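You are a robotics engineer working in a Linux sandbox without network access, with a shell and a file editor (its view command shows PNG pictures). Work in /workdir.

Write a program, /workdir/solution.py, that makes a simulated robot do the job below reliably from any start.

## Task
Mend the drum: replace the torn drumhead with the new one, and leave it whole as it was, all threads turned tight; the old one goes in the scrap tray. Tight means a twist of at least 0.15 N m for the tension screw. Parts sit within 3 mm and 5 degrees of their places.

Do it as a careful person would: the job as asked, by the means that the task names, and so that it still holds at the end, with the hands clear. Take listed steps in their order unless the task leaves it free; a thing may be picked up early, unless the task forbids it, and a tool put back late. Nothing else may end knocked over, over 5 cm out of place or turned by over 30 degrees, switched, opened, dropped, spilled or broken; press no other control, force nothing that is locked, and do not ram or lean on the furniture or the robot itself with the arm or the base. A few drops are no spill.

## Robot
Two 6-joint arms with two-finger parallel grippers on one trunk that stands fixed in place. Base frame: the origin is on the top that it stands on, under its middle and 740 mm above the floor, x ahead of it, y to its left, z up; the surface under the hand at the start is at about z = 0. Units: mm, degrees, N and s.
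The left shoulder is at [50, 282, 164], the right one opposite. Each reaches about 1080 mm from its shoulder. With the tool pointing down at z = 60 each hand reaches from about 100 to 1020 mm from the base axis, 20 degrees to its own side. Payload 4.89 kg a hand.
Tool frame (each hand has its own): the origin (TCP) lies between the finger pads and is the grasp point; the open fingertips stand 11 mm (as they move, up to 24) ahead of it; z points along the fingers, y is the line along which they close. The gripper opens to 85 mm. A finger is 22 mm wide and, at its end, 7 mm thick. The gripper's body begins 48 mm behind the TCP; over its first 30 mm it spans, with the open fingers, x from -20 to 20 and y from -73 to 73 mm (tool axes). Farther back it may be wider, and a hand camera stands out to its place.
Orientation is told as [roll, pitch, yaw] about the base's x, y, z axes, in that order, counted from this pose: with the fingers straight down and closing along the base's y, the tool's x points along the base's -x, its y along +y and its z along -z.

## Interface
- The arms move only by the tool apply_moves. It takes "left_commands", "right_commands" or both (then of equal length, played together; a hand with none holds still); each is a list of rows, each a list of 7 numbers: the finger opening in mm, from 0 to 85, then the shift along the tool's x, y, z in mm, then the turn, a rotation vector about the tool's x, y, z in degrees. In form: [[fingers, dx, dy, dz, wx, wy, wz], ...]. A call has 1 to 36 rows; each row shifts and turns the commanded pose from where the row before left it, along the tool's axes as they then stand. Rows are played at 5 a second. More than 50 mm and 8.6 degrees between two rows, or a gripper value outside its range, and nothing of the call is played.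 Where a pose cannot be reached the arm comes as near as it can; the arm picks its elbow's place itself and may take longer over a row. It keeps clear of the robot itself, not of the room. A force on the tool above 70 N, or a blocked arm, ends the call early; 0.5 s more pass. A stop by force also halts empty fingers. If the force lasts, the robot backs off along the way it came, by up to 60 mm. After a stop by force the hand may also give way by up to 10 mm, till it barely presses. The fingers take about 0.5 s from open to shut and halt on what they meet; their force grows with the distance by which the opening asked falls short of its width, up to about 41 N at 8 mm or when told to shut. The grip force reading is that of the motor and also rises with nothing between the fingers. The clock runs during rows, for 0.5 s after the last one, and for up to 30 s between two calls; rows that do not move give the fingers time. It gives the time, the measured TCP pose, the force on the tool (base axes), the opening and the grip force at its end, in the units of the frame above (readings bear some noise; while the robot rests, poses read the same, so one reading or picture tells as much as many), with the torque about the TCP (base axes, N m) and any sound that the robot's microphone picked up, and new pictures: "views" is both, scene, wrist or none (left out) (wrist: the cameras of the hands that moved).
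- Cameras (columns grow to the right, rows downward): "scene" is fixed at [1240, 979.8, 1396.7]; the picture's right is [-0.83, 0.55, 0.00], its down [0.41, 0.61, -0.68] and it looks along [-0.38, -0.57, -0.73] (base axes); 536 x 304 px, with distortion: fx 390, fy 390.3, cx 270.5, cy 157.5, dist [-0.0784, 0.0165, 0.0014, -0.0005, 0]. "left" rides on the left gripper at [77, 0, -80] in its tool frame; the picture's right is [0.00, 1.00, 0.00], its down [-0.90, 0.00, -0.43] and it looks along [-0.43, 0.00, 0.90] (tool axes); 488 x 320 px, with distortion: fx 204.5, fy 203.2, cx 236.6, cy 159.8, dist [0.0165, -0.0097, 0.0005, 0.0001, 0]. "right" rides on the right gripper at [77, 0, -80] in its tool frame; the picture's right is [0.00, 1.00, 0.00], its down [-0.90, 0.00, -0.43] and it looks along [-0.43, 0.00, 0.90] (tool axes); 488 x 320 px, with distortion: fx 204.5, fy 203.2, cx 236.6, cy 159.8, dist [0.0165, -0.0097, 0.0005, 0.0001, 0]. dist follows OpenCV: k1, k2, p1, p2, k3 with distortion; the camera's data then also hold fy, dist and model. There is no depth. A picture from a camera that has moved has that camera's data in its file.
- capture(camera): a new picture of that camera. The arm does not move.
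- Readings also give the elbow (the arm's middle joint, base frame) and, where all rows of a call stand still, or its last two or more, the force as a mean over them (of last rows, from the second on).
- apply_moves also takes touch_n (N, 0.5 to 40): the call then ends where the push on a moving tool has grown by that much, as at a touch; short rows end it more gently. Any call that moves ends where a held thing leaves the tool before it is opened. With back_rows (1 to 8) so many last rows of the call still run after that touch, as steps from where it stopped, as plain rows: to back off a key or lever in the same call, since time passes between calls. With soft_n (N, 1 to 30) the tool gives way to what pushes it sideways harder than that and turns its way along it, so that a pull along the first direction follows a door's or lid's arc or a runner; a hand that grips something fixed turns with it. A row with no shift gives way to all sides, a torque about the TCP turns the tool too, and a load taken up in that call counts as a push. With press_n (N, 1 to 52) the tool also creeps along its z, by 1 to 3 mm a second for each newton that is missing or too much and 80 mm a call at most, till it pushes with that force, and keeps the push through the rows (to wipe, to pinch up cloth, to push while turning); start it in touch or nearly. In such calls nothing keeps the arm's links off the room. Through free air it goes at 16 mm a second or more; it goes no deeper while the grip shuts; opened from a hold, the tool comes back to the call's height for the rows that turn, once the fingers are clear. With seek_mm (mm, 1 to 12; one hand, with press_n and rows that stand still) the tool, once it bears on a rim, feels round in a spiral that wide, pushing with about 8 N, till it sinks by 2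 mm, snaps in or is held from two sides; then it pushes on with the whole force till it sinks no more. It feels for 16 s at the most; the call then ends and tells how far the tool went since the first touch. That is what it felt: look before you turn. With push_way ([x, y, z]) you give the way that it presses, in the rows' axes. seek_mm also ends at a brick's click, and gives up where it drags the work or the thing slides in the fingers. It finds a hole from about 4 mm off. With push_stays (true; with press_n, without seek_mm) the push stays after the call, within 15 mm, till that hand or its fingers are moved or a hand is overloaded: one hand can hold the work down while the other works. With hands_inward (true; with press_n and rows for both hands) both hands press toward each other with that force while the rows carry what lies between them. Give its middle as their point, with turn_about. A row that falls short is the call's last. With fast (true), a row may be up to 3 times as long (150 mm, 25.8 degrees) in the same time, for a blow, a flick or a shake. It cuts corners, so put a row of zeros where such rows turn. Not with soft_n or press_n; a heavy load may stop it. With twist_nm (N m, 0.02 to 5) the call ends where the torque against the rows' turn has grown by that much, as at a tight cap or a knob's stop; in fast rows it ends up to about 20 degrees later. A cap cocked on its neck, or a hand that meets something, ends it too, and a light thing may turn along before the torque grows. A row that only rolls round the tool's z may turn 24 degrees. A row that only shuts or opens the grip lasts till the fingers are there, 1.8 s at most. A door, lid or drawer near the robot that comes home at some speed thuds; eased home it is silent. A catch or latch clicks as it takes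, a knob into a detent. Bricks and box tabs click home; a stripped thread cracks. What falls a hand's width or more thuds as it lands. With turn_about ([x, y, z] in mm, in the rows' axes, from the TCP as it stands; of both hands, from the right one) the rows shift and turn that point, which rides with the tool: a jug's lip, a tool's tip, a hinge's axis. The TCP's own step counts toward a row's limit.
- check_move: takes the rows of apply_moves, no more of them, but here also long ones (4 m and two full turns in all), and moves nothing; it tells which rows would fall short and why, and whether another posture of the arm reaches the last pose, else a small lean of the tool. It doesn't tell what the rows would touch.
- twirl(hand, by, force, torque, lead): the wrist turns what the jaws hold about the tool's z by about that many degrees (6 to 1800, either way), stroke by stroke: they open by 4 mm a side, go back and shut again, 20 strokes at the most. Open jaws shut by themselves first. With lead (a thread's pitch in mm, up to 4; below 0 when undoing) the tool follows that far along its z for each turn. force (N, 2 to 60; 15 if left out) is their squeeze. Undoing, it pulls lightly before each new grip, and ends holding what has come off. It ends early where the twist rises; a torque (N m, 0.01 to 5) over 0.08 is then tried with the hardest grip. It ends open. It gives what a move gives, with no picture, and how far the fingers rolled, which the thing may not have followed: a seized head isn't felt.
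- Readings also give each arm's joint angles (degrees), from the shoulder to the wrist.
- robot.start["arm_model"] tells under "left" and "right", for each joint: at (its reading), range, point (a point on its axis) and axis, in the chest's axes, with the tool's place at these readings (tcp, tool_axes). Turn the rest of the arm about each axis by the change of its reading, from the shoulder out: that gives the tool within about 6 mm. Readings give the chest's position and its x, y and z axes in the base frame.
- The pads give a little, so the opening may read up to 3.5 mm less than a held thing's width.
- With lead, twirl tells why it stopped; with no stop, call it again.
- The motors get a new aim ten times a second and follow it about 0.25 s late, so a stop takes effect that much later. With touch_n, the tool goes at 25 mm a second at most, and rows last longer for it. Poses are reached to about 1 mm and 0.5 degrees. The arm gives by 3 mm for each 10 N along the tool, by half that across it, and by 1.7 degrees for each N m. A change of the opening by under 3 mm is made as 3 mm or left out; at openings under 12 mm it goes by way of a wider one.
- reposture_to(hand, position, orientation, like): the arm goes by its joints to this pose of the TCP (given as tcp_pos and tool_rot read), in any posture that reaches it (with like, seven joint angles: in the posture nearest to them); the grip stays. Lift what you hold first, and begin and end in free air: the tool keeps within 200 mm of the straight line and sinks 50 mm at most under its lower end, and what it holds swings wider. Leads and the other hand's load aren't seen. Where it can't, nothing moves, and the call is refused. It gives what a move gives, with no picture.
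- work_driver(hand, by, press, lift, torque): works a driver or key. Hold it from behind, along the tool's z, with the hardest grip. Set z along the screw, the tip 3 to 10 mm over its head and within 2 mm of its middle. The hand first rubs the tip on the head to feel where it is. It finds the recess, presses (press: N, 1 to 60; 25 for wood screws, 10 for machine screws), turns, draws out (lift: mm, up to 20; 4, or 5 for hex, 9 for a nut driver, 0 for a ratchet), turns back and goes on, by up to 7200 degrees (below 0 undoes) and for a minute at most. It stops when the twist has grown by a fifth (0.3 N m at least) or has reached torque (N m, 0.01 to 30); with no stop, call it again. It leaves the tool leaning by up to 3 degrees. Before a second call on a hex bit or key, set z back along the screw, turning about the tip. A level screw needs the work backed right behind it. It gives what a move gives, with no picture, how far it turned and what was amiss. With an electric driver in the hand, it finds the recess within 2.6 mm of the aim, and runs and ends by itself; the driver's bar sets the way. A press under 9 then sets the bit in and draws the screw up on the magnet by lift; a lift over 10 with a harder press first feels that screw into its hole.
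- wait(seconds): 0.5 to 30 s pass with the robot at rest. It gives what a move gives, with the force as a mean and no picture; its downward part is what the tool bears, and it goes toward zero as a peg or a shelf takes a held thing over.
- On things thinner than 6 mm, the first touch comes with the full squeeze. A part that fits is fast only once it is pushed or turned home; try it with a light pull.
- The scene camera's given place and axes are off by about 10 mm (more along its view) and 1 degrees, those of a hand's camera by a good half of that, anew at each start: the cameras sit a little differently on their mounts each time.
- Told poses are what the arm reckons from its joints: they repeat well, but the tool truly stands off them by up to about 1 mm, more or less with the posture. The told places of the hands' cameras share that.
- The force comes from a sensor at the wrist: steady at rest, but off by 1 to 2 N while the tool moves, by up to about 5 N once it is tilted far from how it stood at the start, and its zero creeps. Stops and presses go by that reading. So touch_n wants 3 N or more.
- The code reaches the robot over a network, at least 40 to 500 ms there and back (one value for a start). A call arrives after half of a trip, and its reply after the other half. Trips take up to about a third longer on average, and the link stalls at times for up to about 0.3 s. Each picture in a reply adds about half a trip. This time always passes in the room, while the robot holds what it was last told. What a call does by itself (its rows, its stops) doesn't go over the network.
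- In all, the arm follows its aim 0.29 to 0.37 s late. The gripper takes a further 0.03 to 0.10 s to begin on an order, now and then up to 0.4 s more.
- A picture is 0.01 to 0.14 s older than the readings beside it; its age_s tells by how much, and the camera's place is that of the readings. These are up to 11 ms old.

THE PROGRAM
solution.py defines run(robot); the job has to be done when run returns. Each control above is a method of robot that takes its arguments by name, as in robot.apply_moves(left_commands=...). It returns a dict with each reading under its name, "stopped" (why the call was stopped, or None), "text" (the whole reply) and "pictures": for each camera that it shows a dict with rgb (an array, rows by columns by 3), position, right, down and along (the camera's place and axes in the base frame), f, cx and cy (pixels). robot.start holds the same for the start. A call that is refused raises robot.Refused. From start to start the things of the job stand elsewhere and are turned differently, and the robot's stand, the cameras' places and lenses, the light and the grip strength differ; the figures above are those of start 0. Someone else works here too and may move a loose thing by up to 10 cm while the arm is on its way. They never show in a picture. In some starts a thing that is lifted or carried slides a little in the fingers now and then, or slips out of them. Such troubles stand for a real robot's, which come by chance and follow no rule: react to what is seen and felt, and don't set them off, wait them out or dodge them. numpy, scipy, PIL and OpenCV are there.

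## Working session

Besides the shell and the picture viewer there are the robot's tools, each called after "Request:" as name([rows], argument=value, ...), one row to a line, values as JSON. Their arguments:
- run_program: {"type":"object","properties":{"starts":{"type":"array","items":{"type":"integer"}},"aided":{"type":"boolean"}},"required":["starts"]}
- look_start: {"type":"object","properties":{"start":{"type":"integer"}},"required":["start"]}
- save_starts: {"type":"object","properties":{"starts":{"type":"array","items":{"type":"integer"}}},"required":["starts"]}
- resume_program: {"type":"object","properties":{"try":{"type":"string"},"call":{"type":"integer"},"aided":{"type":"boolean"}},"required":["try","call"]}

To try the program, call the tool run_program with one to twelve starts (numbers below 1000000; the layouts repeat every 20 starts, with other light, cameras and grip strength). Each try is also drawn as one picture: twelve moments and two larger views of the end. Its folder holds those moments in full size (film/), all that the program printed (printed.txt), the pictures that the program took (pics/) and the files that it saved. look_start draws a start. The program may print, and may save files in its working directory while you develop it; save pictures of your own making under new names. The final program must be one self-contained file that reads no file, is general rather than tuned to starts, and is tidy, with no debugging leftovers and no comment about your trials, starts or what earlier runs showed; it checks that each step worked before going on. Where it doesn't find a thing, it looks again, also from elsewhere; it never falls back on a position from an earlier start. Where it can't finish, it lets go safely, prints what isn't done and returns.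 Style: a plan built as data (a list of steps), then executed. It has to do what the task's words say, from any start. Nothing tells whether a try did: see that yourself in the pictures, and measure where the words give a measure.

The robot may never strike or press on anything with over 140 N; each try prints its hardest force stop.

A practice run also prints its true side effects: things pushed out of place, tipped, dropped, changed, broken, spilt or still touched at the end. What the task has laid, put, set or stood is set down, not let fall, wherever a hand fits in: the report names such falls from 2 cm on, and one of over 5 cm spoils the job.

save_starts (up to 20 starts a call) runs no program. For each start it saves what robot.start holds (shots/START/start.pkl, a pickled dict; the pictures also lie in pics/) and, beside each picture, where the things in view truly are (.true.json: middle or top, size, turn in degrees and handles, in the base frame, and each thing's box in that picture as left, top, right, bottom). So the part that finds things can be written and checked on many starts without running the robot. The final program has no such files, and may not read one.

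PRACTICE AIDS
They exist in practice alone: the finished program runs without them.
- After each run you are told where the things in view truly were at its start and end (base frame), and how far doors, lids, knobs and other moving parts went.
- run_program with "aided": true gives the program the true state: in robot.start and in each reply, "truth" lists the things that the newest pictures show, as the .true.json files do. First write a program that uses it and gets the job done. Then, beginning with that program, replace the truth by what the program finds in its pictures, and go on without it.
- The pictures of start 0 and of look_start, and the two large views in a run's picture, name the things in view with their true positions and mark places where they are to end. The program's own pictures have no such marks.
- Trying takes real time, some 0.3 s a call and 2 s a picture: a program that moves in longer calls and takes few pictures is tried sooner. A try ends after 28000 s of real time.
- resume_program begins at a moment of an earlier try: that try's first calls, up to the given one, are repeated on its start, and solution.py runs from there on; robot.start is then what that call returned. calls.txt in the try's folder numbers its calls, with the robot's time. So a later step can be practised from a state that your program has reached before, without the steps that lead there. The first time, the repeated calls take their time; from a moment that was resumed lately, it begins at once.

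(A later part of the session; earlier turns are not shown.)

```bash
cd /workdir && ls && wc -l src/*.py && cat mk.sh && cat src/a_core.py src/b_plan.py
```

```text
dev
ed.py
final.py
lg.py
mk.sh
pics
res.py
runs
shots
solution.py
src
start0
tools_view.py
v
   235 src/a_core.py
   139 src/b_plan.py
   310 src/c_vision.py
   145 src/d_shapes.py
    88 src/dev.py
   143 src/e_bench.py
   996 src/f_job.py
  2056 total
#!/bin/sh
cd /workdir; cat src/[a-z]_*.py > final.py; cat final.py "$@" > solution.py; python -c "import solution"
"""Mend the drum: swap the torn head for the new one and turn the tension screws tight.

Units are mm, degrees, N and N m, in the robot's base frame. A tool pose is the six numbers
(x, y, z, tilt about x, tilt about y, yaw); a thing's place is (x, y, yaw).
"""
import collections
import contextlib
import itertools
import operator

import cv2
import numpy as np
from scipy import ndimage, optimize
from scipy.spatial.transform import Rotation

UP = np.array([0.0, 0.0, 1.0])
TOOL_DOWN = np.diag([-1.0, 1.0, -1.0])
LEVEL = (0.0, 0.0)
BY_SCORE = operator.itemgetter(0)


class Trouble(Exception):
    """A step did not work out."""


class NoView(Trouble):
    """A hand cannot get to where it would see a point."""


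# ---------------------------------------------------------------- geometry

def heading(angle):
    a = np.radians(angle)
    return np.stack([np.cos(a), np.sin(a), np.zeros_like(a)], axis=-1)


def bearing(v):
    return np.degrees(np.arctan2(v[1], v[0]))


def wrap(angle, period=360.0):
    return (angle + period / 2) % period - period / 2


def at(place, z):
    return np.array([place[0], place[1], z], float)


def apart(a, b):
    return float(np.hypot(a[0] - b[0], a[1] - b[1]))


def turned(vector):
    return cv2.Rodrigues(np.radians(np.asarray(vector, float)))[0]


def spot(place, local):
    """Where a point of a thing lies on the table."""
    return at(place, 0) + turned([0, 0, place[2]]) @ local


def pose(point, yaw, tilt=LEVEL):
    return np.array([*point, tilt[0], tilt[1], yaw], float)


def axes(p):
    return turned([p[3], p[4], 0]) @ turned([0, 0, p[5]]) @ TOOL_DOWN


def pose_from(point, rot, near_yaw):
    swing = np.cross(-UP, rot[:, 2])
    sine = np.linalg.norm(swing)
    swing *= np.degrees(np.arctan2(sine, -rot[2, 2])) / max(sine, 1e-9)
    yaw = bearing((turned(-swing) @ rot @ TOOL_DOWN)[:, 0])
    return pose(point, near_yaw + wrap(yaw - near_yaw), swing)


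def point_of(p, local):
    """Where a point given in the tool's axes is in the room."""
    return p[:3] + axes(p) @ local


def holding_pose(local, point, yaw, slant=0.0):
    """The pose, slanted about the fingers' closing line, that brings a point in the tool's axes to a point."""
    rot = axes(pose(point, yaw)) @ turned([0, slant, 0])
    return pose_from(point - rot @ local, rot, yaw)


def raised(p, z):
    return np.array([p[0], p[1], z, *p[3:]], float)


ROUND_ABOUT = [np.zeros(3)] + [r * heading(360 * i / n) for r, n in ((2.2, 6), (4.5, 10)) for i in range(n)]


def between(a, b, step, turn=8.2):
    """Poses that lead from a to b in steps no longer than asked."""
    n = int(np.ceil(max(np.linalg.norm(b[:3] - a[:3]) / step, np.linalg.norm(b[3:] - a[3:]) / turn, 1)))
    return [a + (b - a) * (i + 1) / n for i in range(n)]


# ---------------------------------------------------------------- the robot

class Arm:
    """One arm: its readings and the pose it was last told to take."""

    def __init__(self, rig, name, side):
        self.rig, self.name, self.side = rig, name, side
        self.base = np.array([60.0, -420.0 * side, 164.0])
        self.home = pose([340, 20 - 308 * side, 400], 0)
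        self.aim = self.pose
        self.grip = min(85.0, self.opening)
        self.load = None
        self.least_opening = 0.0

    def read(self, key):
        return self.rig.reply[f"{self.name}_{key}"]

    @property
    def pose(self):
        joints = self.read("joint angles")
        rot = Rotation.from_euler("xyz", self.read("tool_rot"), degrees=True).as_matrix() @ TOOL_DOWN
        return pose_from(self.read("tcp_pos"), rot, self.side * (joints[0] - joints[6]))

    @property
    def opening(self):
        return self.read("opening")

    @property
    def force(self):
        return np.array(self.rig.reply.get(f"{self.name}_mean force", self.read("contact_force")), float)

    @property
    def twist(self):
        return self.read("torque")[2]

    def mid_yaw(self, point):
        """The yaw at which the last joint stands in the middle of its range."""
        reach = max(apart(point, self.base), 135.0)
        return bearing(np.asarray(point)[:3] - self.base) - self.side * np.degrees(np.arcsin(134 / reach))

    def fit(self, p, period=360.0):
        """The same pose, with the yaw that suits the last joint best."""
        mid = self.mid_yaw(p[:3] - 242 * axes(p)[:, 2])
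        return np.array([*p[:5], mid + wrap(p[5] - mid, period)])

    def rows(self, poses, grip):
        rows, last = [], self.aim
        for p in poses:
            frame = axes(last)
            turn = Rotation.from_matrix(frame.T @ axes(p)).as_rotvec(degrees=True)
            rows.append([float(v) for v in (grip, *(frame.T @ (p[:3] - last[:3])), *np.round(turn, 6))])
            last = p
        return rows

    def go(self, *targets, grip=None, step=45.0, **options):
        poses = []
        for target in targets:
            poses += between(poses[-1] if poses else self.aim, np.asarray(target, float), step)
        return self.rig.play({self: poses}, {self: grip}, **options)

    def shift(self, vector, **options):
        return self.go(self.aim + [*vector, 0, 0, 0], **options)

    def roll(self, yaw, **options):
        target = np.array([*self.aim[:5], yaw])
        return self.rig.play({self: between(self.aim, target, 45.0, 23.5)}, **options)

    def fingers(self, grip, rows=2):
        return self.rig.play({self: [self.aim] * rows}, {self: grip})

    def grasp(self, what, narrowest, widest):
        """Shut the fingers on a thing of known width. From then on every move checks that it is still there."""
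        self.fingers(0)
        if not narrowest < self.opening < widest:
            raise Trouble(f"the {what} is not between the fingers")
        self.least_opening = narrowest

    @property
    def holds(self):
        return self.least_opening > 0

    def rest(self):
        """Stand still for a moment and give the mean force."""
        self.rig.play({self: [self.aim] * 3})
        return self.force

    def trust_readings(self, share=0.5):
        self.aim = self.aim + share * (self.pose - self.aim)

    def settle(self, target, within=0.6):
        """Take out what is left between the measured pose and a target."""
        for _ in range(3):
            miss = target - self.pose
            if np.abs(miss[:3]).max() < within and np.abs(miss[3:]).max() < 0.6 * within:
                break
            self.go(self.aim + 0.8 * miss)
        self.aim = np.array(target, float)


class Rig:
    """Both arms, and the calls that move them."""

    def __init__(self, robot):
        self.robot, self.reply = robot, robot.start
        self.left, self.right = Arm(self, "left", -1), Arm(self, "right", 1)
        self.arms = (self.left, self.right)

    def other(self, arm):
        return self.left if arm is self.right else self.right

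    def together(self, targets, step=45.0, **options):
        count = max(len(between(arm.aim, p, step)) for arm, p in targets.items())
        return self.play({arm: np.linspace(arm.aim, p, count + 1)[1:] for arm, p in targets.items()}, **options)

    def play(self, paths, grips=None, **options):
        """Take each arm through its poses, one a row. False if the move was cut short."""
        length = max(len(poses) for poses in paths.values())
        paths = {arm: list(poses) + [poses[-1]] * (length - len(poses)) for arm, poses in paths.items()}
        for arm, grip in (grips or {}).items():
            if grip is not None:
                arm.grip, arm.least_opening, arm.load = grip, 0.0, None
        for start in range(0, length, 36):
            part = {arm: poses[start:start + 36] for arm, poses in paths.items()}
            rows = {f"{arm.name}_commands": arm.rows(poses, arm.grip) for arm, poses in part.items()}
            self.reply = self.robot.apply_moves(**rows, **options)
            cut = self.reply["stopped"] or any(word in self.reply["text"] for word in ("out of reach", "measured one"))
            for arm, poses in part.items():
                arm.aim = arm.pose if cut else poses[-1]
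                if arm.holds and arm.opening < arm.least_opening:
                    arm.least_opening, arm.load = 0.0, None
                    raise Trouble(f"what the {arm.name} hand held has left its fingers")
            if cut:
                return False
        return True


# ---------------------------------------------------------------- keeping the arms clear

LEAFLET_PLATES = (((96, 0, 0), (-54, 0, 265), 210), ((-88, 0, 0), (-25, 0, 212), 128), ((96, 0, 0), (-96, 0, 0), 210))
HEAD_RADIUS = 85.0
PAD_HALF = 11.0
FINGERTIP = 23.3
CLASP_OPENING = 22.0
CARRY_HEIGHT, APPROACH_HEIGHT = 135.0, 178.0
UPPER_ARM, LOWER_ARM, HAND, BUT_FINGERS = slice(0, 37), slice(37, -18), slice(-18, None), slice(0, -3)


def limbs(arm, p, opening=85.0):
    """The arm at a pose as a row of balls (x, y, z, radius), or None where it does not reach."""
    rot = axes(p)
    tcp, along = p[:3], rot[:, 2]
    wrist = tcp - 242 * along
    if apart(wrist, arm.base) < 200 or abs(p[5] - arm.mid_yaw(wrist)) > 168:
        return None
    ahead = heading(arm.mid_yaw(wrist))
    inward = arm.side * np.cross(UP, ahead)
    link = arm.side * np.cross(along, inward)
    link /= np.linalg.norm(link)
    span = wrist - 100 * link - 134 * inward - arm.base
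    reach = np.linalg.norm(span)
    if not 150 < reach < 805:
        return None
    rise = np.arctan2(span[2], span @ ahead) + np.arccos((425**2 + reach**2 - 392**2) / (850 * reach))
    upper = np.cos(rise) * ahead + np.sin(rise) * UP
    base, elbow, hand = arm.base, arm.base + 425 * upper, arm.base + span
    parts = [
        (base + 98 * inward, base + 158 * inward, 62, 3),
        (base + 166 * inward, base + 166 * inward + 300 * upper, 40, 13),
        (base + 138 * inward, base + 138 * inward + 400 * upper, 53, 21),
        (elbow + 27 * inward, elbow + 147 * inward, 55, 4),
        (elbow + 7 * inward, hand + 7 * inward, 40, 14),
        (hand - 13 * inward, hand + 127 * inward, 42, 6),
        (wrist - 110 * link, wrist + 10 * link, 42, 6),
        (wrist - 20 * along, tcp - 90 * along, 45, 8),
        (tcp + rot @ [45, 0, -85], tcp + rot @ [77, 0, -85], 25, 3),
        (tcp + rot @ [0, -45, -55], tcp + rot @ [0, 45, -55], 22, 4),
        (tcp + rot @ [0, -opening / 2, 5], tcp + rot @ [0, opening / 2, 5], 14, 3),
    ]
    body = np.vstack([np.linspace([*a, radius], [*b, radius], count) for a, b, radius, count in parts])
    return body if room_between(body[UPPER_ARM], body[HAND]) > 10 else None


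def off_leaflet(points, leaflet):
    """How far points are from the leaflet's board, its prop and its base."""
    local = (points - at(leaflet, 0)) @ turned([0, 0, leaflet[2]])
    gaps = []
    for foot, top, half_width in LEAFLET_PLATES:
        d, slope = local - foot, np.subtract(top, foot)
        nearest = np.clip(d @ slope / (slope @ slope), 0, 1)[:, None] * slope
        nearest[:, 1] = np.clip(d[:, 1], -half_width, half_width)
        gaps.append(np.linalg.norm(d - nearest, axis=1))
    return np.min(gaps, axis=0)


def room_by_leaflet(body, places):
    return float((off_leaflet(body[:, :3], places["leaflet"]) - body[:, 3]).min())


def room_around(body, places):
    """The least gap between an arm and the leaflet, the drum or the top of the lower things."""
    if body is None:
        return -100.0
    sideways = np.linalg.norm(body[:, :2] - places["drum"][:2], axis=1) - 104
    off_drum = np.hypot(np.maximum(sideways, 0), np.maximum(body[:, 2] - 100, 0)) - body[:, 3]
    aloft = body[:, 2] - body[:, 3]
    return min(room_by_leaflet(body, places), off_drum[BUT_FINGERS].min(), aloft[LOWER_ARM].min() - 75)


def room_between(a, b):
    if a is None or b is None:
        return -100.0
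    return float((np.linalg.norm(a[:, None, :3] - b[:, :3], axis=2) - a[:, 3:] - b[:, 3]).min())


def room_for_hand(p, opening, edges):
    """The least gap between a hand and the things that stand on the table, given by points of their top edges."""
    local = (np.concatenate([edges * [1, 1, share] for share in np.linspace(0.2, 1, 9)]) - p[:3]) @ axes(p)
    behind = FINGERTIP - local[:, 2]
    half_x = np.interp(behind, (35, 60, 85), (PAD_HALF, 20, 40))
    half_y = np.interp(behind, (15, 35, 43, 90), (opening / 2 + 7, opening / 2 + 15, opening / 2 + 32, 70))
    fingers = np.max([np.abs(local[:, 0]) - half_x, np.abs(local[:, 1]) - half_y, -behind], axis=0)
    camera = np.linalg.norm(local - [70, 0, -85], axis=1) - 32
    return float(np.minimum(fingers, camera).min(initial=100.0))


def clasp_pose(arm, middle, rim_z, line, slant, gap=0.0):
    """The pose in which the side of a hand's fingers meets a drumhead's rim.

    The left hand stands in the direction `line` from the head's middle and the right one opposite.
    A slant is (roll about that line, lean away from the head, the tool's yaw from that line).
    """
    roll, lean, twist = slant
    out = -arm.side * heading(line)
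    rot = turned(roll * heading(line)) @ turned(lean * np.cross(UP, out)) @ axes(pose([0, 0, 0], line + twist))
    height = rim_z + (1.0 if lean > 0 else 8.0 if lean < 0 else 4.5)
    overlap = (4.0 if lean > 0 else 6.5 if lean < 0 else 3.0) + 18 * abs(np.sin(np.radians(roll)))
    touch = at(middle, height) + (np.sqrt(HEAD_RADIUS**2 - PAD_HALF**2) + gap) * out
    point = touch - rot @ [-np.sign(out @ rot[:, 0]) * PAD_HALF, 0, FINGERTIP - overlap]
    return pose_from(point, rot, line + twist)


def plan_clasp(arms, places, source, target, slants, squarely=None):
    """Choose how two hands carry a drumhead between two points (x, y, height of its rim).

    Gives the line through the hands at the source and at the target, and each hand's slant. With
    `squarely`, the line at the target lies at that angle or at a right angle to it.
    """
    lines = np.arange(0.0, 241.0, 7.5) + (squarely or 0) % 7.5
    shares = np.linspace(0, 1, 4)
    stations = [(at(source, APPROACH_HEIGHT), 8.0), (source, 8.0),
                *((at(source + share * (target - source), CARRY_HEIGHT), 0.0) for share in shares),
                (target, 5.0), (at(target, APPROACH_HEIGHT), 8.0)]
    room = np.full((len(stations), len(lines), len(slants), len(slants)), -100.0)
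    for (i, (point, gap)), (j, angle) in itertools.product(enumerate(stations), enumerate(lines)):
        bodies = [[limbs(arm, clasp_pose(arm, point, point[2], angle, slant, gap), CLASP_OPENING) for slant in slants]
                  for arm in arms]
        left, right = ([room_around(body, places) for body in row] for row in bodies)
        for a, b in np.argwhere(np.minimum.outer(left, right) > -5):
            room[i, j, a, b] = min(left[a], right[b], room_between(bodies[0][a], bodies[1][b]) - 5, 20.0)
    effort = np.abs(np.array(slants)[:, :2]) @ [0.12, 0.1]
    effort = np.add.outer(effort, effort)
    options = []
    for first, last in itertools.product(range(len(lines)), repeat=2):
        if squarely is None or abs(wrap(lines[last] - squarely, 90)) < 1:
            along = np.round(first + np.r_[0, 0, shares, 1, 1] * (last - first)).astype(int)
            least = room[range(len(stations)), along].min(axis=0)
            a, b = np.unravel_index(np.argmax(least - effort), least.shape)
            merit = least[a, b] - effort[a, b] - 0.1 * abs(last - first) - 3 * (lines[first] > 150)
            options.append((merit, least[a, b], lines[first], lines[last], slants[a], slants[b]))
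    _, least, first, last, *chosen = max(options)
    if least < -3:
        raise Trouble("the hands have no room to carry the drumhead")
    return first, last, dict(zip(arms, chosen))
```

```bash
cd /workdir && cat src/c_vision.py src/d_shapes.py
```

```text
# ---------------------------------------------------------------- seeing

FINGER_ROW = 178


class Shape:
    """The edges of a thing as points with their directions, and the round walls that hide some.

    A wall is the middle of its foot, its axis, its radius and its height.
    """

    def __init__(self, points=(), tangents=(), walls=(), period=0.0):
        self.points = np.reshape(points, (-1, 3)).astype(float)
        self.tangents = np.reshape(tangents, (-1, 3)).astype(float)
        self.walls = np.reshape(walls, (-1, 8)).astype(float)
        self.period = period

    def __add__(self, other):
        return Shape(np.vstack([self.points, other.points]), np.vstack([self.tangents, other.tangents]),
                     np.vstack([self.walls, other.walls]), max(self.period, other.period))

    def put(self, place, lift=0.0, tilt=LEVEL):
        rot, shift = turned([*tilt, 0]) @ turned([0, 0, place[2]]), at(place, lift)
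        walls = np.hstack([self.walls[:, :3] @ rot.T + shift, self.walls[:, 3:6] @ rot.T, self.walls[:, 6:]])
        return Shape(self.points @ rot.T + shift, self.tangents @ rot.T, walls, self.period)

    def repeating(self, period):
        return Shape(self.points, self.tangents, self.walls, period)


def ring(radius, z, count=None):
    angles = np.linspace(0, 360, count or int(np.clip(1.3 * radius, 16, 64)), endpoint=False)
    return Shape(z * UP + radius * heading(angles), heading(angles + 90))


def wall(radius, low, high):
    return Shape(walls=[0, 0, low, *UP, radius, high - low])


def line(a, b, step=8.0):
    a, b = np.array(a, float), np.array(b, float)
    length = np.linalg.norm(b - a)
    share = np.linspace(2.5 / length, 1 - 2.5 / length, int(length / step) + 2)[:, None]
    return Shape(a + share * (b - a), np.tile((b - a) / length, (len(share), 1)))


def oblong(half_x, half_y, z):
    corners = [(half_x * i, half_y * j, z) for i, j in ((1, 1), (-1, 1), (-1, -1), (1, -1))]
    return sum((line(corners[k - 1], corners[k]) for k in range(4)), Shape())


class View:
    """One picture of a hand's camera. `mount` corrects the camera's told place and axes."""

    def __init__(self, picture, mount):
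        self.picture, self.mount = picture, mount
        self.rgb = cv2.GaussianBlur(picture["rgb"].astype(np.float32), (0, 0), 0.7)
        self.slopes = [cv2.Sobel(self.rgb, cv2.CV_32F, *d, scale=1 / 8) for d in ((1, 0), (0, 1))]
        self.faint = 1.5 + 0.03 * float(np.median(self.rgb[:FINGER_ROW]))
        self.blind, self.walls = np.zeros(self.rgb.shape[:2], np.uint8), Shape().walls

    def camera(self, mount=None):
        mount = self.mount if mount is None else mount
        told = np.array([self.picture[k] for k in ("right", "down", "along")], float)
        return np.array(self.picture["position"], float) + mount[:3] @ told, turned(mount[3:]) @ told

    def project(self, points, mount=None):
        """Pixels of points in the base frame; far outside the picture for what the lens does not take in."""
        position, rot = self.camera(mount)
        local = (points - position) @ rot.T
        x, y = np.moveaxis(local[..., :2] / np.maximum(local[..., 2:], 1e-3), -1, 0)
        r2 = np.minimum(x * x + y * y, 2.5)
        k1, k2, p1, p2, k3 = self.picture.get("dist", np.zeros(5))
        radial = 1 + r2 * (k1 + r2 * (k2 + r2 * k3))
        u = x * radial + 2 * p1 * x * y + p2 * (r2 + 2 * x * x)
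        v = y * radial + 2 * p2 * x * y + p1 * (r2 + 2 * y * y)
        pixels = np.stack([self.picture["f"] * u + self.picture["cx"],
                           self.picture.get("fy", self.picture["f"]) * v + self.picture["cy"]], axis=-1)
        return np.where(r2[..., None] < 2.5, pixels, -1e3)

    def covers(self, pixels, margin=3):
        u, v = pixels[..., 0], pixels[..., 1]
        inside = (u > margin) & (u < self.rgb.shape[1] - 1 - margin) & (v > margin) & (v < FINGER_ROW)
        return inside & (self.blind[(inside * v + 0.5).astype(int), (inside * u + 0.5).astype(int)] == 0)

    def outline(self, clouds):
        """Which pixels lie within the outline of one of some clouds of points."""
        mask = np.zeros_like(self.blind)
        for pixels in map(self.project, clouds):
            pixels = np.round(pixels[pixels[:, 0] > -1e3]).astype(np.int32)
            if len(pixels):
                cv2.fillConvexPoly(mask, cv2.convexHull(pixels), 1)
        return mask

    def behind(self, scene):
        """This picture, knowing of the walls in a scene that hide other things."""
        view = View(self.picture, self.mount)
        view.walls = scene.walls
        return view

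    def without(self, scene, clouds):
        """This picture, blind to the edges of a scene and to all within some clouds of points."""
        view = self.behind(scene)
        ends = np.stack([self.project(scene.points + by * scene.tangents) for by in (-5, 5)], axis=1)
        ends = np.round(ends[view.unhidden(scene.points) & (ends > -1e3).all(axis=(1, 2))]).astype(np.int32)
        view.blind = cv2.polylines(self.outline(clouds), list(ends), False, 1, 3)
        view.slopes = [slope * (view.blind == 0)[..., None] for slope in self.slopes]
        return view

    def unhidden(self, points, walls=()):
        """Which points are not behind a wall."""
        ray = self.camera()[0] - points
        ray /= np.linalg.norm(ray, axis=-1, keepdims=True)
        free = np.ones(points.shape[:-1], bool)
        for foot, axis, (radius, height) in (np.split(row, [3, 6]) for row in (*self.walls, *walls)):
            d = points - foot
            z, climb = d @ axis, ray @ axis
            a, b = np.maximum(1 - climb**2, 1e-9), (d * ray).sum(-1) - z * climb
            square = b * b - a * ((d * d).sum(-1) - z * z - radius**2)
            for sign in (-1, 1):
                far = (-b + sign * np.sqrt(np.maximum(square, 0))) / a
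                free &= ~((square > 0) & (far > 0.55) & (np.abs(z + far * climb - height / 2) < height / 2))
        return free

    def sees(self, shape):
        return self.unhidden(shape.points, shape.walls) & self.covers(self.project(shape.points))

    def edges(self, shape, chosen):
        """How strongly the picture changes across and along the shape's edges, in units of a faint edge."""
        pixels = self.project(shape.points[chosen])
        along = self.project(shape.points[chosen] + shape.tangents[chosen]) - pixels
        along /= np.maximum(np.linalg.norm(along, axis=1, keepdims=True), 1e-6)
        gx, gy = (cv2.remap(s, pixels[None].astype(np.float32), None, cv2.INTER_CUBIC)[0] for s in self.slopes)
        across = ((gx * along[:, 1:] - gy * along[:, :1]) ** 2).mean(1)
        lengthwise = ((gx * along[:, :1] + gy * along[:, 1:]) ** 2).mean(1)
        return across / self.faint**2, lengthwise / self.faint**2

    def from_above(self, xs, ys, z):
        """The picture as if it showed the plane at height z, and which part of that plane it covers."""
        pixels = self.project(np.stack(np.broadcast_arrays(xs[:, None], ys[None], float(z)), axis=-1))
        flat = cv2.remap(self.rgb, pixels.astype(np.float32), None, cv2.INTER_LINEAR, borderMode=cv2.BORDER_REPLICATE)
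        return flat, self.covers(pixels)


def guesses(view, shape, near, reach, count=4):
    """The places within reach of a given one at which a shape's edges fit a picture best."""
    cell = 2.5 if reach < 200 else 3.5
    span = np.linalg.norm(shape.points[:, :2], axis=1).max()
    pad = int(span / cell) + 2
    xs, ys = (np.arange(a - reach - pad * cell, a + reach + pad * cell, cell) for a in near[:2])
    fields = {}
    for z in set(shape.points[:, 2]):
        flat, covered = view.from_above(xs, ys, z)
        gx, gy = (cv2.Sobel(flat, cv2.CV_32F, *d, scale=1 / 8) for d in ((0, 1), (1, 0)))
        xx, yy, xy = (gx * gx).mean(2), (gy * gy).mean(2), (gx * gy).mean(2)
        weight = covered / (xx + yy + view.faint**2)
        fields[z] = ((yy - xx) * weight).astype(np.float32), (-2 * xy * weight).astype(np.float32), covered
    size = len(xs) - 2 * pad, len(ys) - 2 * pad
    best, best_yaw = np.zeros(size), np.zeros(size)
    for yaw in near[2] - shape.period / 2 + np.arange(0, max(shape.period, 1), np.degrees(1.6 * cell / span)):
        spun = shape.put([0, 0, yaw])
        doubled = 2 * np.arctan2(spun.tangents[:, 1], spun.tangents[:, 0])
        total, seen = np.zeros(size, np.float32), np.zeros(size, np.float32)
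        for (i, j), z, angle in zip(np.round(spun.points[:, :2] / cell).astype(int) + pad, shape.points[:, 2], doubled):
            cosine, sine, covered = (f[i:i + size[0], j:j + size[1]] for f in fields[z])
            total += float(np.cos(angle)) * cosine + float(np.sin(angle)) * sine
            seen += covered
        score = total / np.maximum(seen, 0.7 * len(doubled))
        best_yaw[score > best] = yaw
        best = np.maximum(best, score)
    peaks = np.argwhere((best == ndimage.maximum_filter(best, 9)) & (best > 0.1))
    peaks = sorted(peaks, key=lambda ij: -best[tuple(ij)])[:count]
    return [np.array([xs[i + pad], ys[j + pad], best_yaw[i, j]]) for i, j in peaks]


def edge_forms(view, points):
    """For each point of the room a matrix F: a line through it in the direction t runs along an edge by t F t."""
    gx, gy = view.slopes
    weight = 1 / ((gx * gx + gy * gy).mean(2) + view.faint**2)
    pixels = view.project(points).astype(np.float32)
    seen = view.covers(pixels) & view.unhidden(points)
    cosine, sine = (cv2.remap(cv2.GaussianBlur(field.mean(2) * weight, (0, 0), 1.5), pixels, None, cv2.INTER_LINEAR)
                    * seen for field in (gy * gy - gx * gx, -2 * gx * gy))
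    position, rot = view.camera()
    local = (points - position) @ rot.T
    right, down = (np.moveaxis(rot[i] - local[..., i:i + 1] / local[..., 2:] * rot[2], -1, 0) for i in range(2))
    return right[:, None] * (cosine * right + sine * down) + down[:, None] * (sine * right - cosine * down)


def buried(points, walls, depth):
    """Which points lie deeper than that in the table, or within or under upright walls."""
    inside = points[..., 2] < -depth
    for x, y, z, *_, radius, height in walls:
        within = np.hypot(points[..., 0] - x, points[..., 1] - y) < radius - depth
        inside |= within & (points[..., 2] < z + height - depth)
    return inside


def lying_guesses(views, rings, near, count=12):
    """The ways (place, lift, tilt) in which large rings fit several pictures best, at any height and tilt."""
    cell, pad, size = 6.0, 16, (51, 51, 22)
    corner = at(near, 0) - cell * (np.array([size[0] // 2, size[1] // 2, 0]) + pad)
    grid = corner + cell * np.stack(np.indices(np.add(size, 2 * pad)), axis=-1)
    forms = sum(edge_forms(view, grid.reshape(len(grid), -1, 3)) for view in views).reshape(3, 3, *grid.shape[:3])
    forms[:, :, buried(grid, views[0].walls, cell)] = -len(views) * np.eye(3)[..., None]
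    upper = np.triu_indices(3)
    forms = forms[upper].astype(np.float32)
    tilts = [slope * heading(way)[:2] for slope in range(0, 91, 7)
             for way in np.linspace(0, 360, 1 + int(50 * np.sin(np.radians(slope))), endpoint=False)]
    found = []
    for tilt in tilts:
        spun, score = rings.put([0, 0, 0], 0, tilt), np.zeros(size, np.float32)
        for (i, j, k), tangent in zip(np.round(spun.points / cell).astype(int) + pad, spun.tangents):
            for weight, form in zip((np.outer(tangent, tangent) * (2 - np.eye(3)))[upper].tolist(), forms):
                score += weight * form[i:i + size[0], j:j + size[1], k:k + size[2]]
        found.append((score.max(), grid[tuple(np.add(np.unravel_index(score.argmax(), size), pad))], tilt))
    found.sort(key=lambda guess: -guess[0])
    return [(at(point, 0), point[2], tilt) for _, point, tilt in found[:count]]


def match(views, shape, place, lift=0.0, tilt=LEVEL):
    """How well a shape at a place agrees with pictures (0 to 1), and the share of it that they cover."""
    placed = shape.put(place, lift, tilt)
    scores, covered = [], np.zeros(len(shape.points), bool)
    for view in views:
        chosen = view.sees(placed)
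        covered |= view.covers(view.project(placed.points))
        if chosen.any():
            across, lengthwise = view.edges(placed, chosen)
            scores.append((across - lengthwise) / (across + lengthwise + 1))
    return (float(np.concatenate(scores).mean()) if scores else 0.0), float(covered.mean())


def refine(views, shape, place, lift=0.0, tilt=LEVEL, free_lift=False, free_tilt=False):
    """Slide a shape onto the edges in the pictures. Gives its place, its lift and its tilt."""
    state = np.array([*place, lift, *tilt], float)
    free = [0, 1] + [2] * (shape.period > 0) + [3] * free_lift + [4, 5] * free_tilt
    swing = np.degrees(1 / np.linalg.norm(shape.points[:, :2], axis=1).max())
    unit = np.array([1.0, 1.0, swing, 2.0, 2 * swing, 2 * swing])[free]
    for reach in (4.0, 4.0) * free_tilt + (2.0, 0.6):
        chosen = [(view, view.sees(shape.put(state, state[3], state[4:]))) for view in views]
        chosen = [(view, mask) for view, mask in chosen if mask.any()]

        def misfit(change):
            trial = state.copy()
            trial[free] += change * unit
            placed = shape.put(trial, trial[3], trial[4:])
            return -sum(np.log1p(view.edges(placed, mask)[0]).sum() for view, mask in chosen)

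        corners = reach * np.vstack([np.zeros(len(free)), np.eye(len(free))])
        options = dict(initial_simplex=corners, xatol=0.03, fatol=1.0, maxfev=100 * max(len(free), 3))
        state[free] += optimize.minimize(misfit, corners[0], method="Nelder-Mead", options=options).x * unit
    return state[:3], state[3], state[4:]


def merit(fit):
    return fit[0] * min(fit[1] / 0.6, 1.0)


def best_lie(views, shape, starts):
    """Slide a shape onto the edges from several starts (place, lift, tilt). Gives the best agreement, and that lie."""
    def agreement(lie):
        return merit(match(views, shape, *lie)) - buried(shape.put(*lie).points, views[0].walls, 3.0).mean()

    lie = max((refine(views, shape, *start, True, True) for start in starts), key=agreement)
    return agreement(lie), lie


def search(view, shape, near, reach, lift=0.0):
    """The best fit of a shape in a picture within reach of a place: (agreement, share covered, place)."""
    found = [(0.0, 0.0, near)]
    for guess in guesses(view, shape.put([0, 0, 0], lift), near, reach):
        place = refine([view], shape, guess, lift)[0]
        found.append((*match([view], shape, place, lift), place))
    return max(found, key=merit)


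def pinpoint(view, shape, near, lift=0.0):
    """The best fit of a small shape within a few mm of a point: (agreement, place)."""
    places = [refine([view], shape, at(near, 0) + offset, lift)[0] for offset in ROUND_ABOUT]
    return max(((np.prod(match([view], shape, place, lift)), place) for place in places), key=BY_SCORE)


def calibrate(views, marks, starts):
    """Find how a camera sits on its mount. Gives the typical miss in pixels.

    A mark is (shape, height); starts[v, m] is about where picture v shows mark m.
    """
    mount, heights = views[0].mount, np.array([z for _, z in marks], float)
    for loss in ("soft_l1", "soft_l1", "cauchy"):
        seen = []
        for (v, m), start in starts.items():
            shape, z = marks[m]
            if match([views[v]], shape, start, z)[1] == 1:
                place = refine([views[v]], shape, start, z)[0]
                if match([views[v]], shape, place, z)[0] > 0.5:
                    seen.append((v, m, place, views[v].project(at(place, z))))
        spots = np.array([np.median([s[2][:2] for s in seen if s[1] == m] or [(0, 0)], axis=0) for m in range(len(marks))])

        def errors(x):
            points = np.c_[x[6:].reshape(-1, 2), heights]
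            pixels = [view.project(points, x[:6]) for view in views]
            return np.concatenate([pixels[v][m] - pixel for v, m, _, pixel in seen] + [x[:3] / 30, x[3:6] / 3])

        solution = optimize.least_squares(errors, np.r_[mount, spots.ravel()], loss=loss, f_scale=0.3, max_nfev=40)
        mount[:], spots = solution.x[:6], solution.x[6:].reshape(-1, 2)
        starts = {(v, m): at(spots[m], 0) for v in range(len(views)) for m in {s[1] for s in seen}}
    return float(np.median(np.abs(solution.fun))) if len(seen) >= 14 else np.inf


# ---------------------------------------------------------------- what the things look like

LUGS = 96.0 * heading(90.0 * np.arange(4))
HOLES = np.array([[x, 0.0, 0.0] for x in (-70.0, -23.3, 23.3, 70.0)])
HOOP_WALL = 82.0
SCREW_LENGTH = 67.0
SCREW_TOP, LOOSE_TOP, PARKED_TOP = 127.0, 133.5, 75.0
TUBE_TOP, LUG_TOP, EAR_TOP, TRAY_TOP = 45.0, 72.0, 97.0, 27.0
RIM_ON_DRUM, RIM_ON_STAND, RIM_IN_TRAY, HOOP_ON_DRUM, SKIN = 83.0, 31.0, 5.0, 92.0, 19.0


def several(shape, spots, lift=0.0):
    return sum((shape.put(at(point, 0), lift) for point in spots), Shape())


SCREW = ring(12, 0, count=24) + wall(12, -14, 0)
ROUND_SCREW = ring(15, 1) + ring(15, -15) + ring(9, -32)
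ROUND_TUBE = ring(12, TUBE_TOP) + ring(12, 3)
TUBE = ring(3.9, 0, count=12) + ring(10.25, 0, count=20)
EAR = ring(8.7, 5, count=20) + ring(4.6, 5, count=12)
LUG = ring(4.7, 0, count=16) + ring(7.6, 0, count=20)
LUG_TOPS = several(LUG, LUGS, LUG_TOP)
TIP_END = np.linspace(110, 250, 9)
TIP = (Shape(2.4 * heading(TIP_END) + 2 * UP, heading(TIP_END + 90))
       + line((0, 2.4, 0), (0, 2.4, 20), 3) + line((0, -2.4, 0), (0, -2.4, 20), 3))
SCREW_OUTLINE = (((-7, 4, 0), (-7, 14, 0)), ((-8, 12.2, 0), (8, 12.2, 0)), ((7, 5, 0), (7, 14, 0)),
                 ((6, 5.5, -3), (24, 5.5, -3)), ((22, 2.4, -6), (43, 2.4, -6)), ((40, 2.4, -10), (60, 2.4, -10)))
LYING_SCREW = sum((line(*np.multiply(ends, [1, side, 1]), 3) for ends in SCREW_OUTLINE for side in (1, -1)),
                  Shape(period=360))
UPENDED_SCREW = ring(12.2, 7, count=24) + ring(12.2, -7, count=24) + ring(5.5, 23, count=12) + wall(12, -7, 7)
STANDING_SCREW = ring(12, 7, count=24) + wall(11.5, -7, 7)
DOT = ring(20.5, SKIN, count=48)
HEAD = ring(78.5, SKIN - 1) + ring(85, 6) + wall(78, 0, SKIN - 1) + wall(84.5, 0, 6)
SHELL = ring(76, 100) + ring(70, 100) + wall(75, 0, 100)
HOOP_RINGS = ring(84.3, 21) + ring(80, 21) + wall(84, 0, 21)
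HOOP = (HOOP_RINGS + several(EAR, LUGS)).repeating(90)
BAND = sum((ring(radius, z, count=36) for radius in (80, 84.3) for z in (0, 21)), wall(HOOP_WALL, 0, 21))
LOOSE_HOOP = (BAND + several(EAR, LUGS)).repeating(90)
UPTURNED_HOOP = (BAND + several(EAR, LUGS, 16)).repeating(90)
LARGE_RINGS = ring(HOOP_WALL, 0, count=20) + ring(HOOP_WALL, 21, count=20).put([0, 0, 9])
PLATE = oblong(95.3, 25.3, 3).repeating(180)
POST = ring(44, RIM_ON_STAND + SKIN)
TRAY = oblong(102.3, 102.3, TRAY_TOP).repeating(90)
LEAFLET_FOOT = line((96, -210, 2), (96, 210, 2))
LEAFLET = LEAFLET_FOOT + line((97, 210, 2), (1, 210, 170), 4) + line((97, -210, 2), (1, -210, 170), 4)
ROUND_LEAFLET = sum((oblong(96 - 11 * n, 214, 33 * n).put([-7 * n, 0, 0]) for n in range(9)), Shape())
MARKS = {
    "drum": [(SCREW, SCREW_TOP, lug) for lug in LUGS],
    "stand": [(TUBE, TUBE_TOP, hole) for hole in HOLES],
    "new head": [(DOT.put([0, 0, 0], -SKIN), RIM_ON_STAND + SKIN, np.zeros(3))],
}


def find_leaflet(views):
    """The place of the leaflet that stands between the arms: first lines that may be its foot, then its sides."""
    def agreement(place, shape=LEAFLET):
        return np.prod(match(views, shape, place))

    y = np.mean([view.picture["position"][1] for view in views]) / 2
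    grid = np.array([[(x, y, yaw) for x in np.arange(130.0, 280.0, 2)] for yaw in np.arange(-8.0, 8.1)])
    scores = np.array([[agreement(place, LEAFLET_FOOT) for place in row] for row in grid])
    peaks = scores == ndimage.maximum_filter(scores, 3)
    places = []
    for foot in grid[peaks][np.argsort(-scores[peaks])[:5]]:
        place = max((foot + shift * heading(foot[2] + 90) for shift in np.arange(-400, 400, 2)), key=agreement)
        places.append(refine(views, LEAFLET.repeating(360), place)[0])
    return max(places, key=agreement)


def which_lies(views, shapes, start):
    """Which of some large round shapes lies near a start (place, lift, tilt): (agreement, shape, its lie)."""
    place, lift, tilt = refine(views, BAND, *start, True, True)
    turns = itertools.product(shapes, (at(place, yaw) for yaw in range(-45, 45, 3)))
    shape, place = max(turns, key=lambda turn: match(views, *turn, lift, tilt))
    lie = refine(views, shape, place, lift, tilt, True, True)
    return match(views, shape, *lie)[0], shape, lie


def screw_head(view, near, top, within):
    """The middle of an upright screw's head close to a point, or None if the picture shows none."""
    agreement, place = pinpoint(view, SCREW, near, top)
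    return place if agreement > 0.6 and apart(place, near) < within else None


def screw_in_hole(view, hole, top, bare, lift):
    """Whether a picture shows a screw's head over a hole rather than the bare hole."""
    agreement, place = pinpoint(view, SCREW, hole, top)
    return agreement > max(0.55, pinpoint(view, bare, hole, lift)[0]) and apart(place, hole) < 7


def fallen_screw(views, shape, brass):
    """How a screw in some posture has its head at a spot of brass: (agreement, head, direction, posture)."""
    def agreement(lie):
        return match(views, shape, *lie)[0] * (np.linalg.norm(at(*lie) - at(brass, z)) < reach + 10)

    z, reach = (brass[2] + 45, 25) if shape is STANDING_SCREW else (brass[2] + 4, 12)
    starts = [at(brass + offset, yaw) for offset in ROUND_ABOUT[:7] for yaw in np.arange(0, max(shape.period, 1), 3)]
    starts = sorted(starts, key=lambda start: -agreement((start, z)))[:8]
    starts += [start for view in views for start in guesses(view, shape.put([0, 0, 0], z), at(brass, 0), reach)]
    place, lift = max((refine(views, shape, start, z, free_lift=True)[:2] for start in starts), key=agreement)
    return agreement((place, lift)), at(place, max(lift, brass[2] - 3)), place[2], shape


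def brass_in(view, known):
    """Which pixels of a picture show brass, leaving out those round things given as clouds of points."""
    rgb = view.rgb[:FINGER_ROW] + 3
    coolness = rgb[..., 2] / rgb[..., 0]
    on_table = (coolness > np.percentile(coolness, 60)) & (coolness < np.percentile(coolness, 90))
    grey = np.median((rgb / rgb[..., 1:2])[on_table], axis=0)
    hue, saturation, value = np.moveaxis(cv2.cvtColor(rgb / grey, cv2.COLOR_RGB2HSV), -1, 0)
    gleam = (hue > 52) & (hue < 110) & (saturation > 0.15) & (value > 200)
    brass = gleam | (hue > 30) & (hue < 70) & (saturation > 0.5)
    return (brass & (view.outline(known)[:FINGER_ROW] == 0)).astype(np.float32)


def brass_spots(views, floors, known):
    """Where two pictures or more show brass on the table or on a round floor (place, radius, height), best first."""
    grid = np.stack(np.meshgrid(np.arange(60.0, 740.0, 3), np.arange(-620.0, 620.0, 3), 10.0), axis=-1)[:, :, 0]
    for place, radius, height in floors:
        grid[np.linalg.norm(grid[..., :2] - place[:2], axis=-1) < radius, 2] += height
    shares = [cv2.remap(brass_in(view, known), view.project(grid).astype(np.float32), None, cv2.INTER_LINEAR)
              for view in views]
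    second, best = np.sort(ndimage.gaussian_filter(shares, (0, 2.5, 2.5)), axis=0)[-2:]
    score = second * (1 + best)
    peaks = (score == ndimage.maximum_filter(score, 15)) & (second > 0.08)
    return grid[peaks][np.argsort(-score[peaks])]


def gaps_on_table(point, places):
    """How far a point of the table is from each thing's footprint, the arms' feet and the table's edges."""
    def box(place, half_x, half_y):
        local = np.abs(turned([0, 0, -place[2]]) @ at(point[:2] - place[:2], 0))[:2] - [half_x, half_y]
        return np.linalg.norm(np.maximum(local, 0)) + min(local.max(), 0)

    return {
        "drum": apart(point, places["drum"]) - 104,
        "new head": apart(point, places["new head"]) - 127,
        "stand": box(places["stand"], 95, 25),
        "tray": box(places["tray"], 103, 103),
        "leaflet": box(places["leaflet"], 96, 210),
        "arms": apart([point[0], abs(point[1])], [60, 420]) - 100,
        "edges": min(720 - point[0], 590 - abs(point[1] - places["leaflet"][1])),
    }
```

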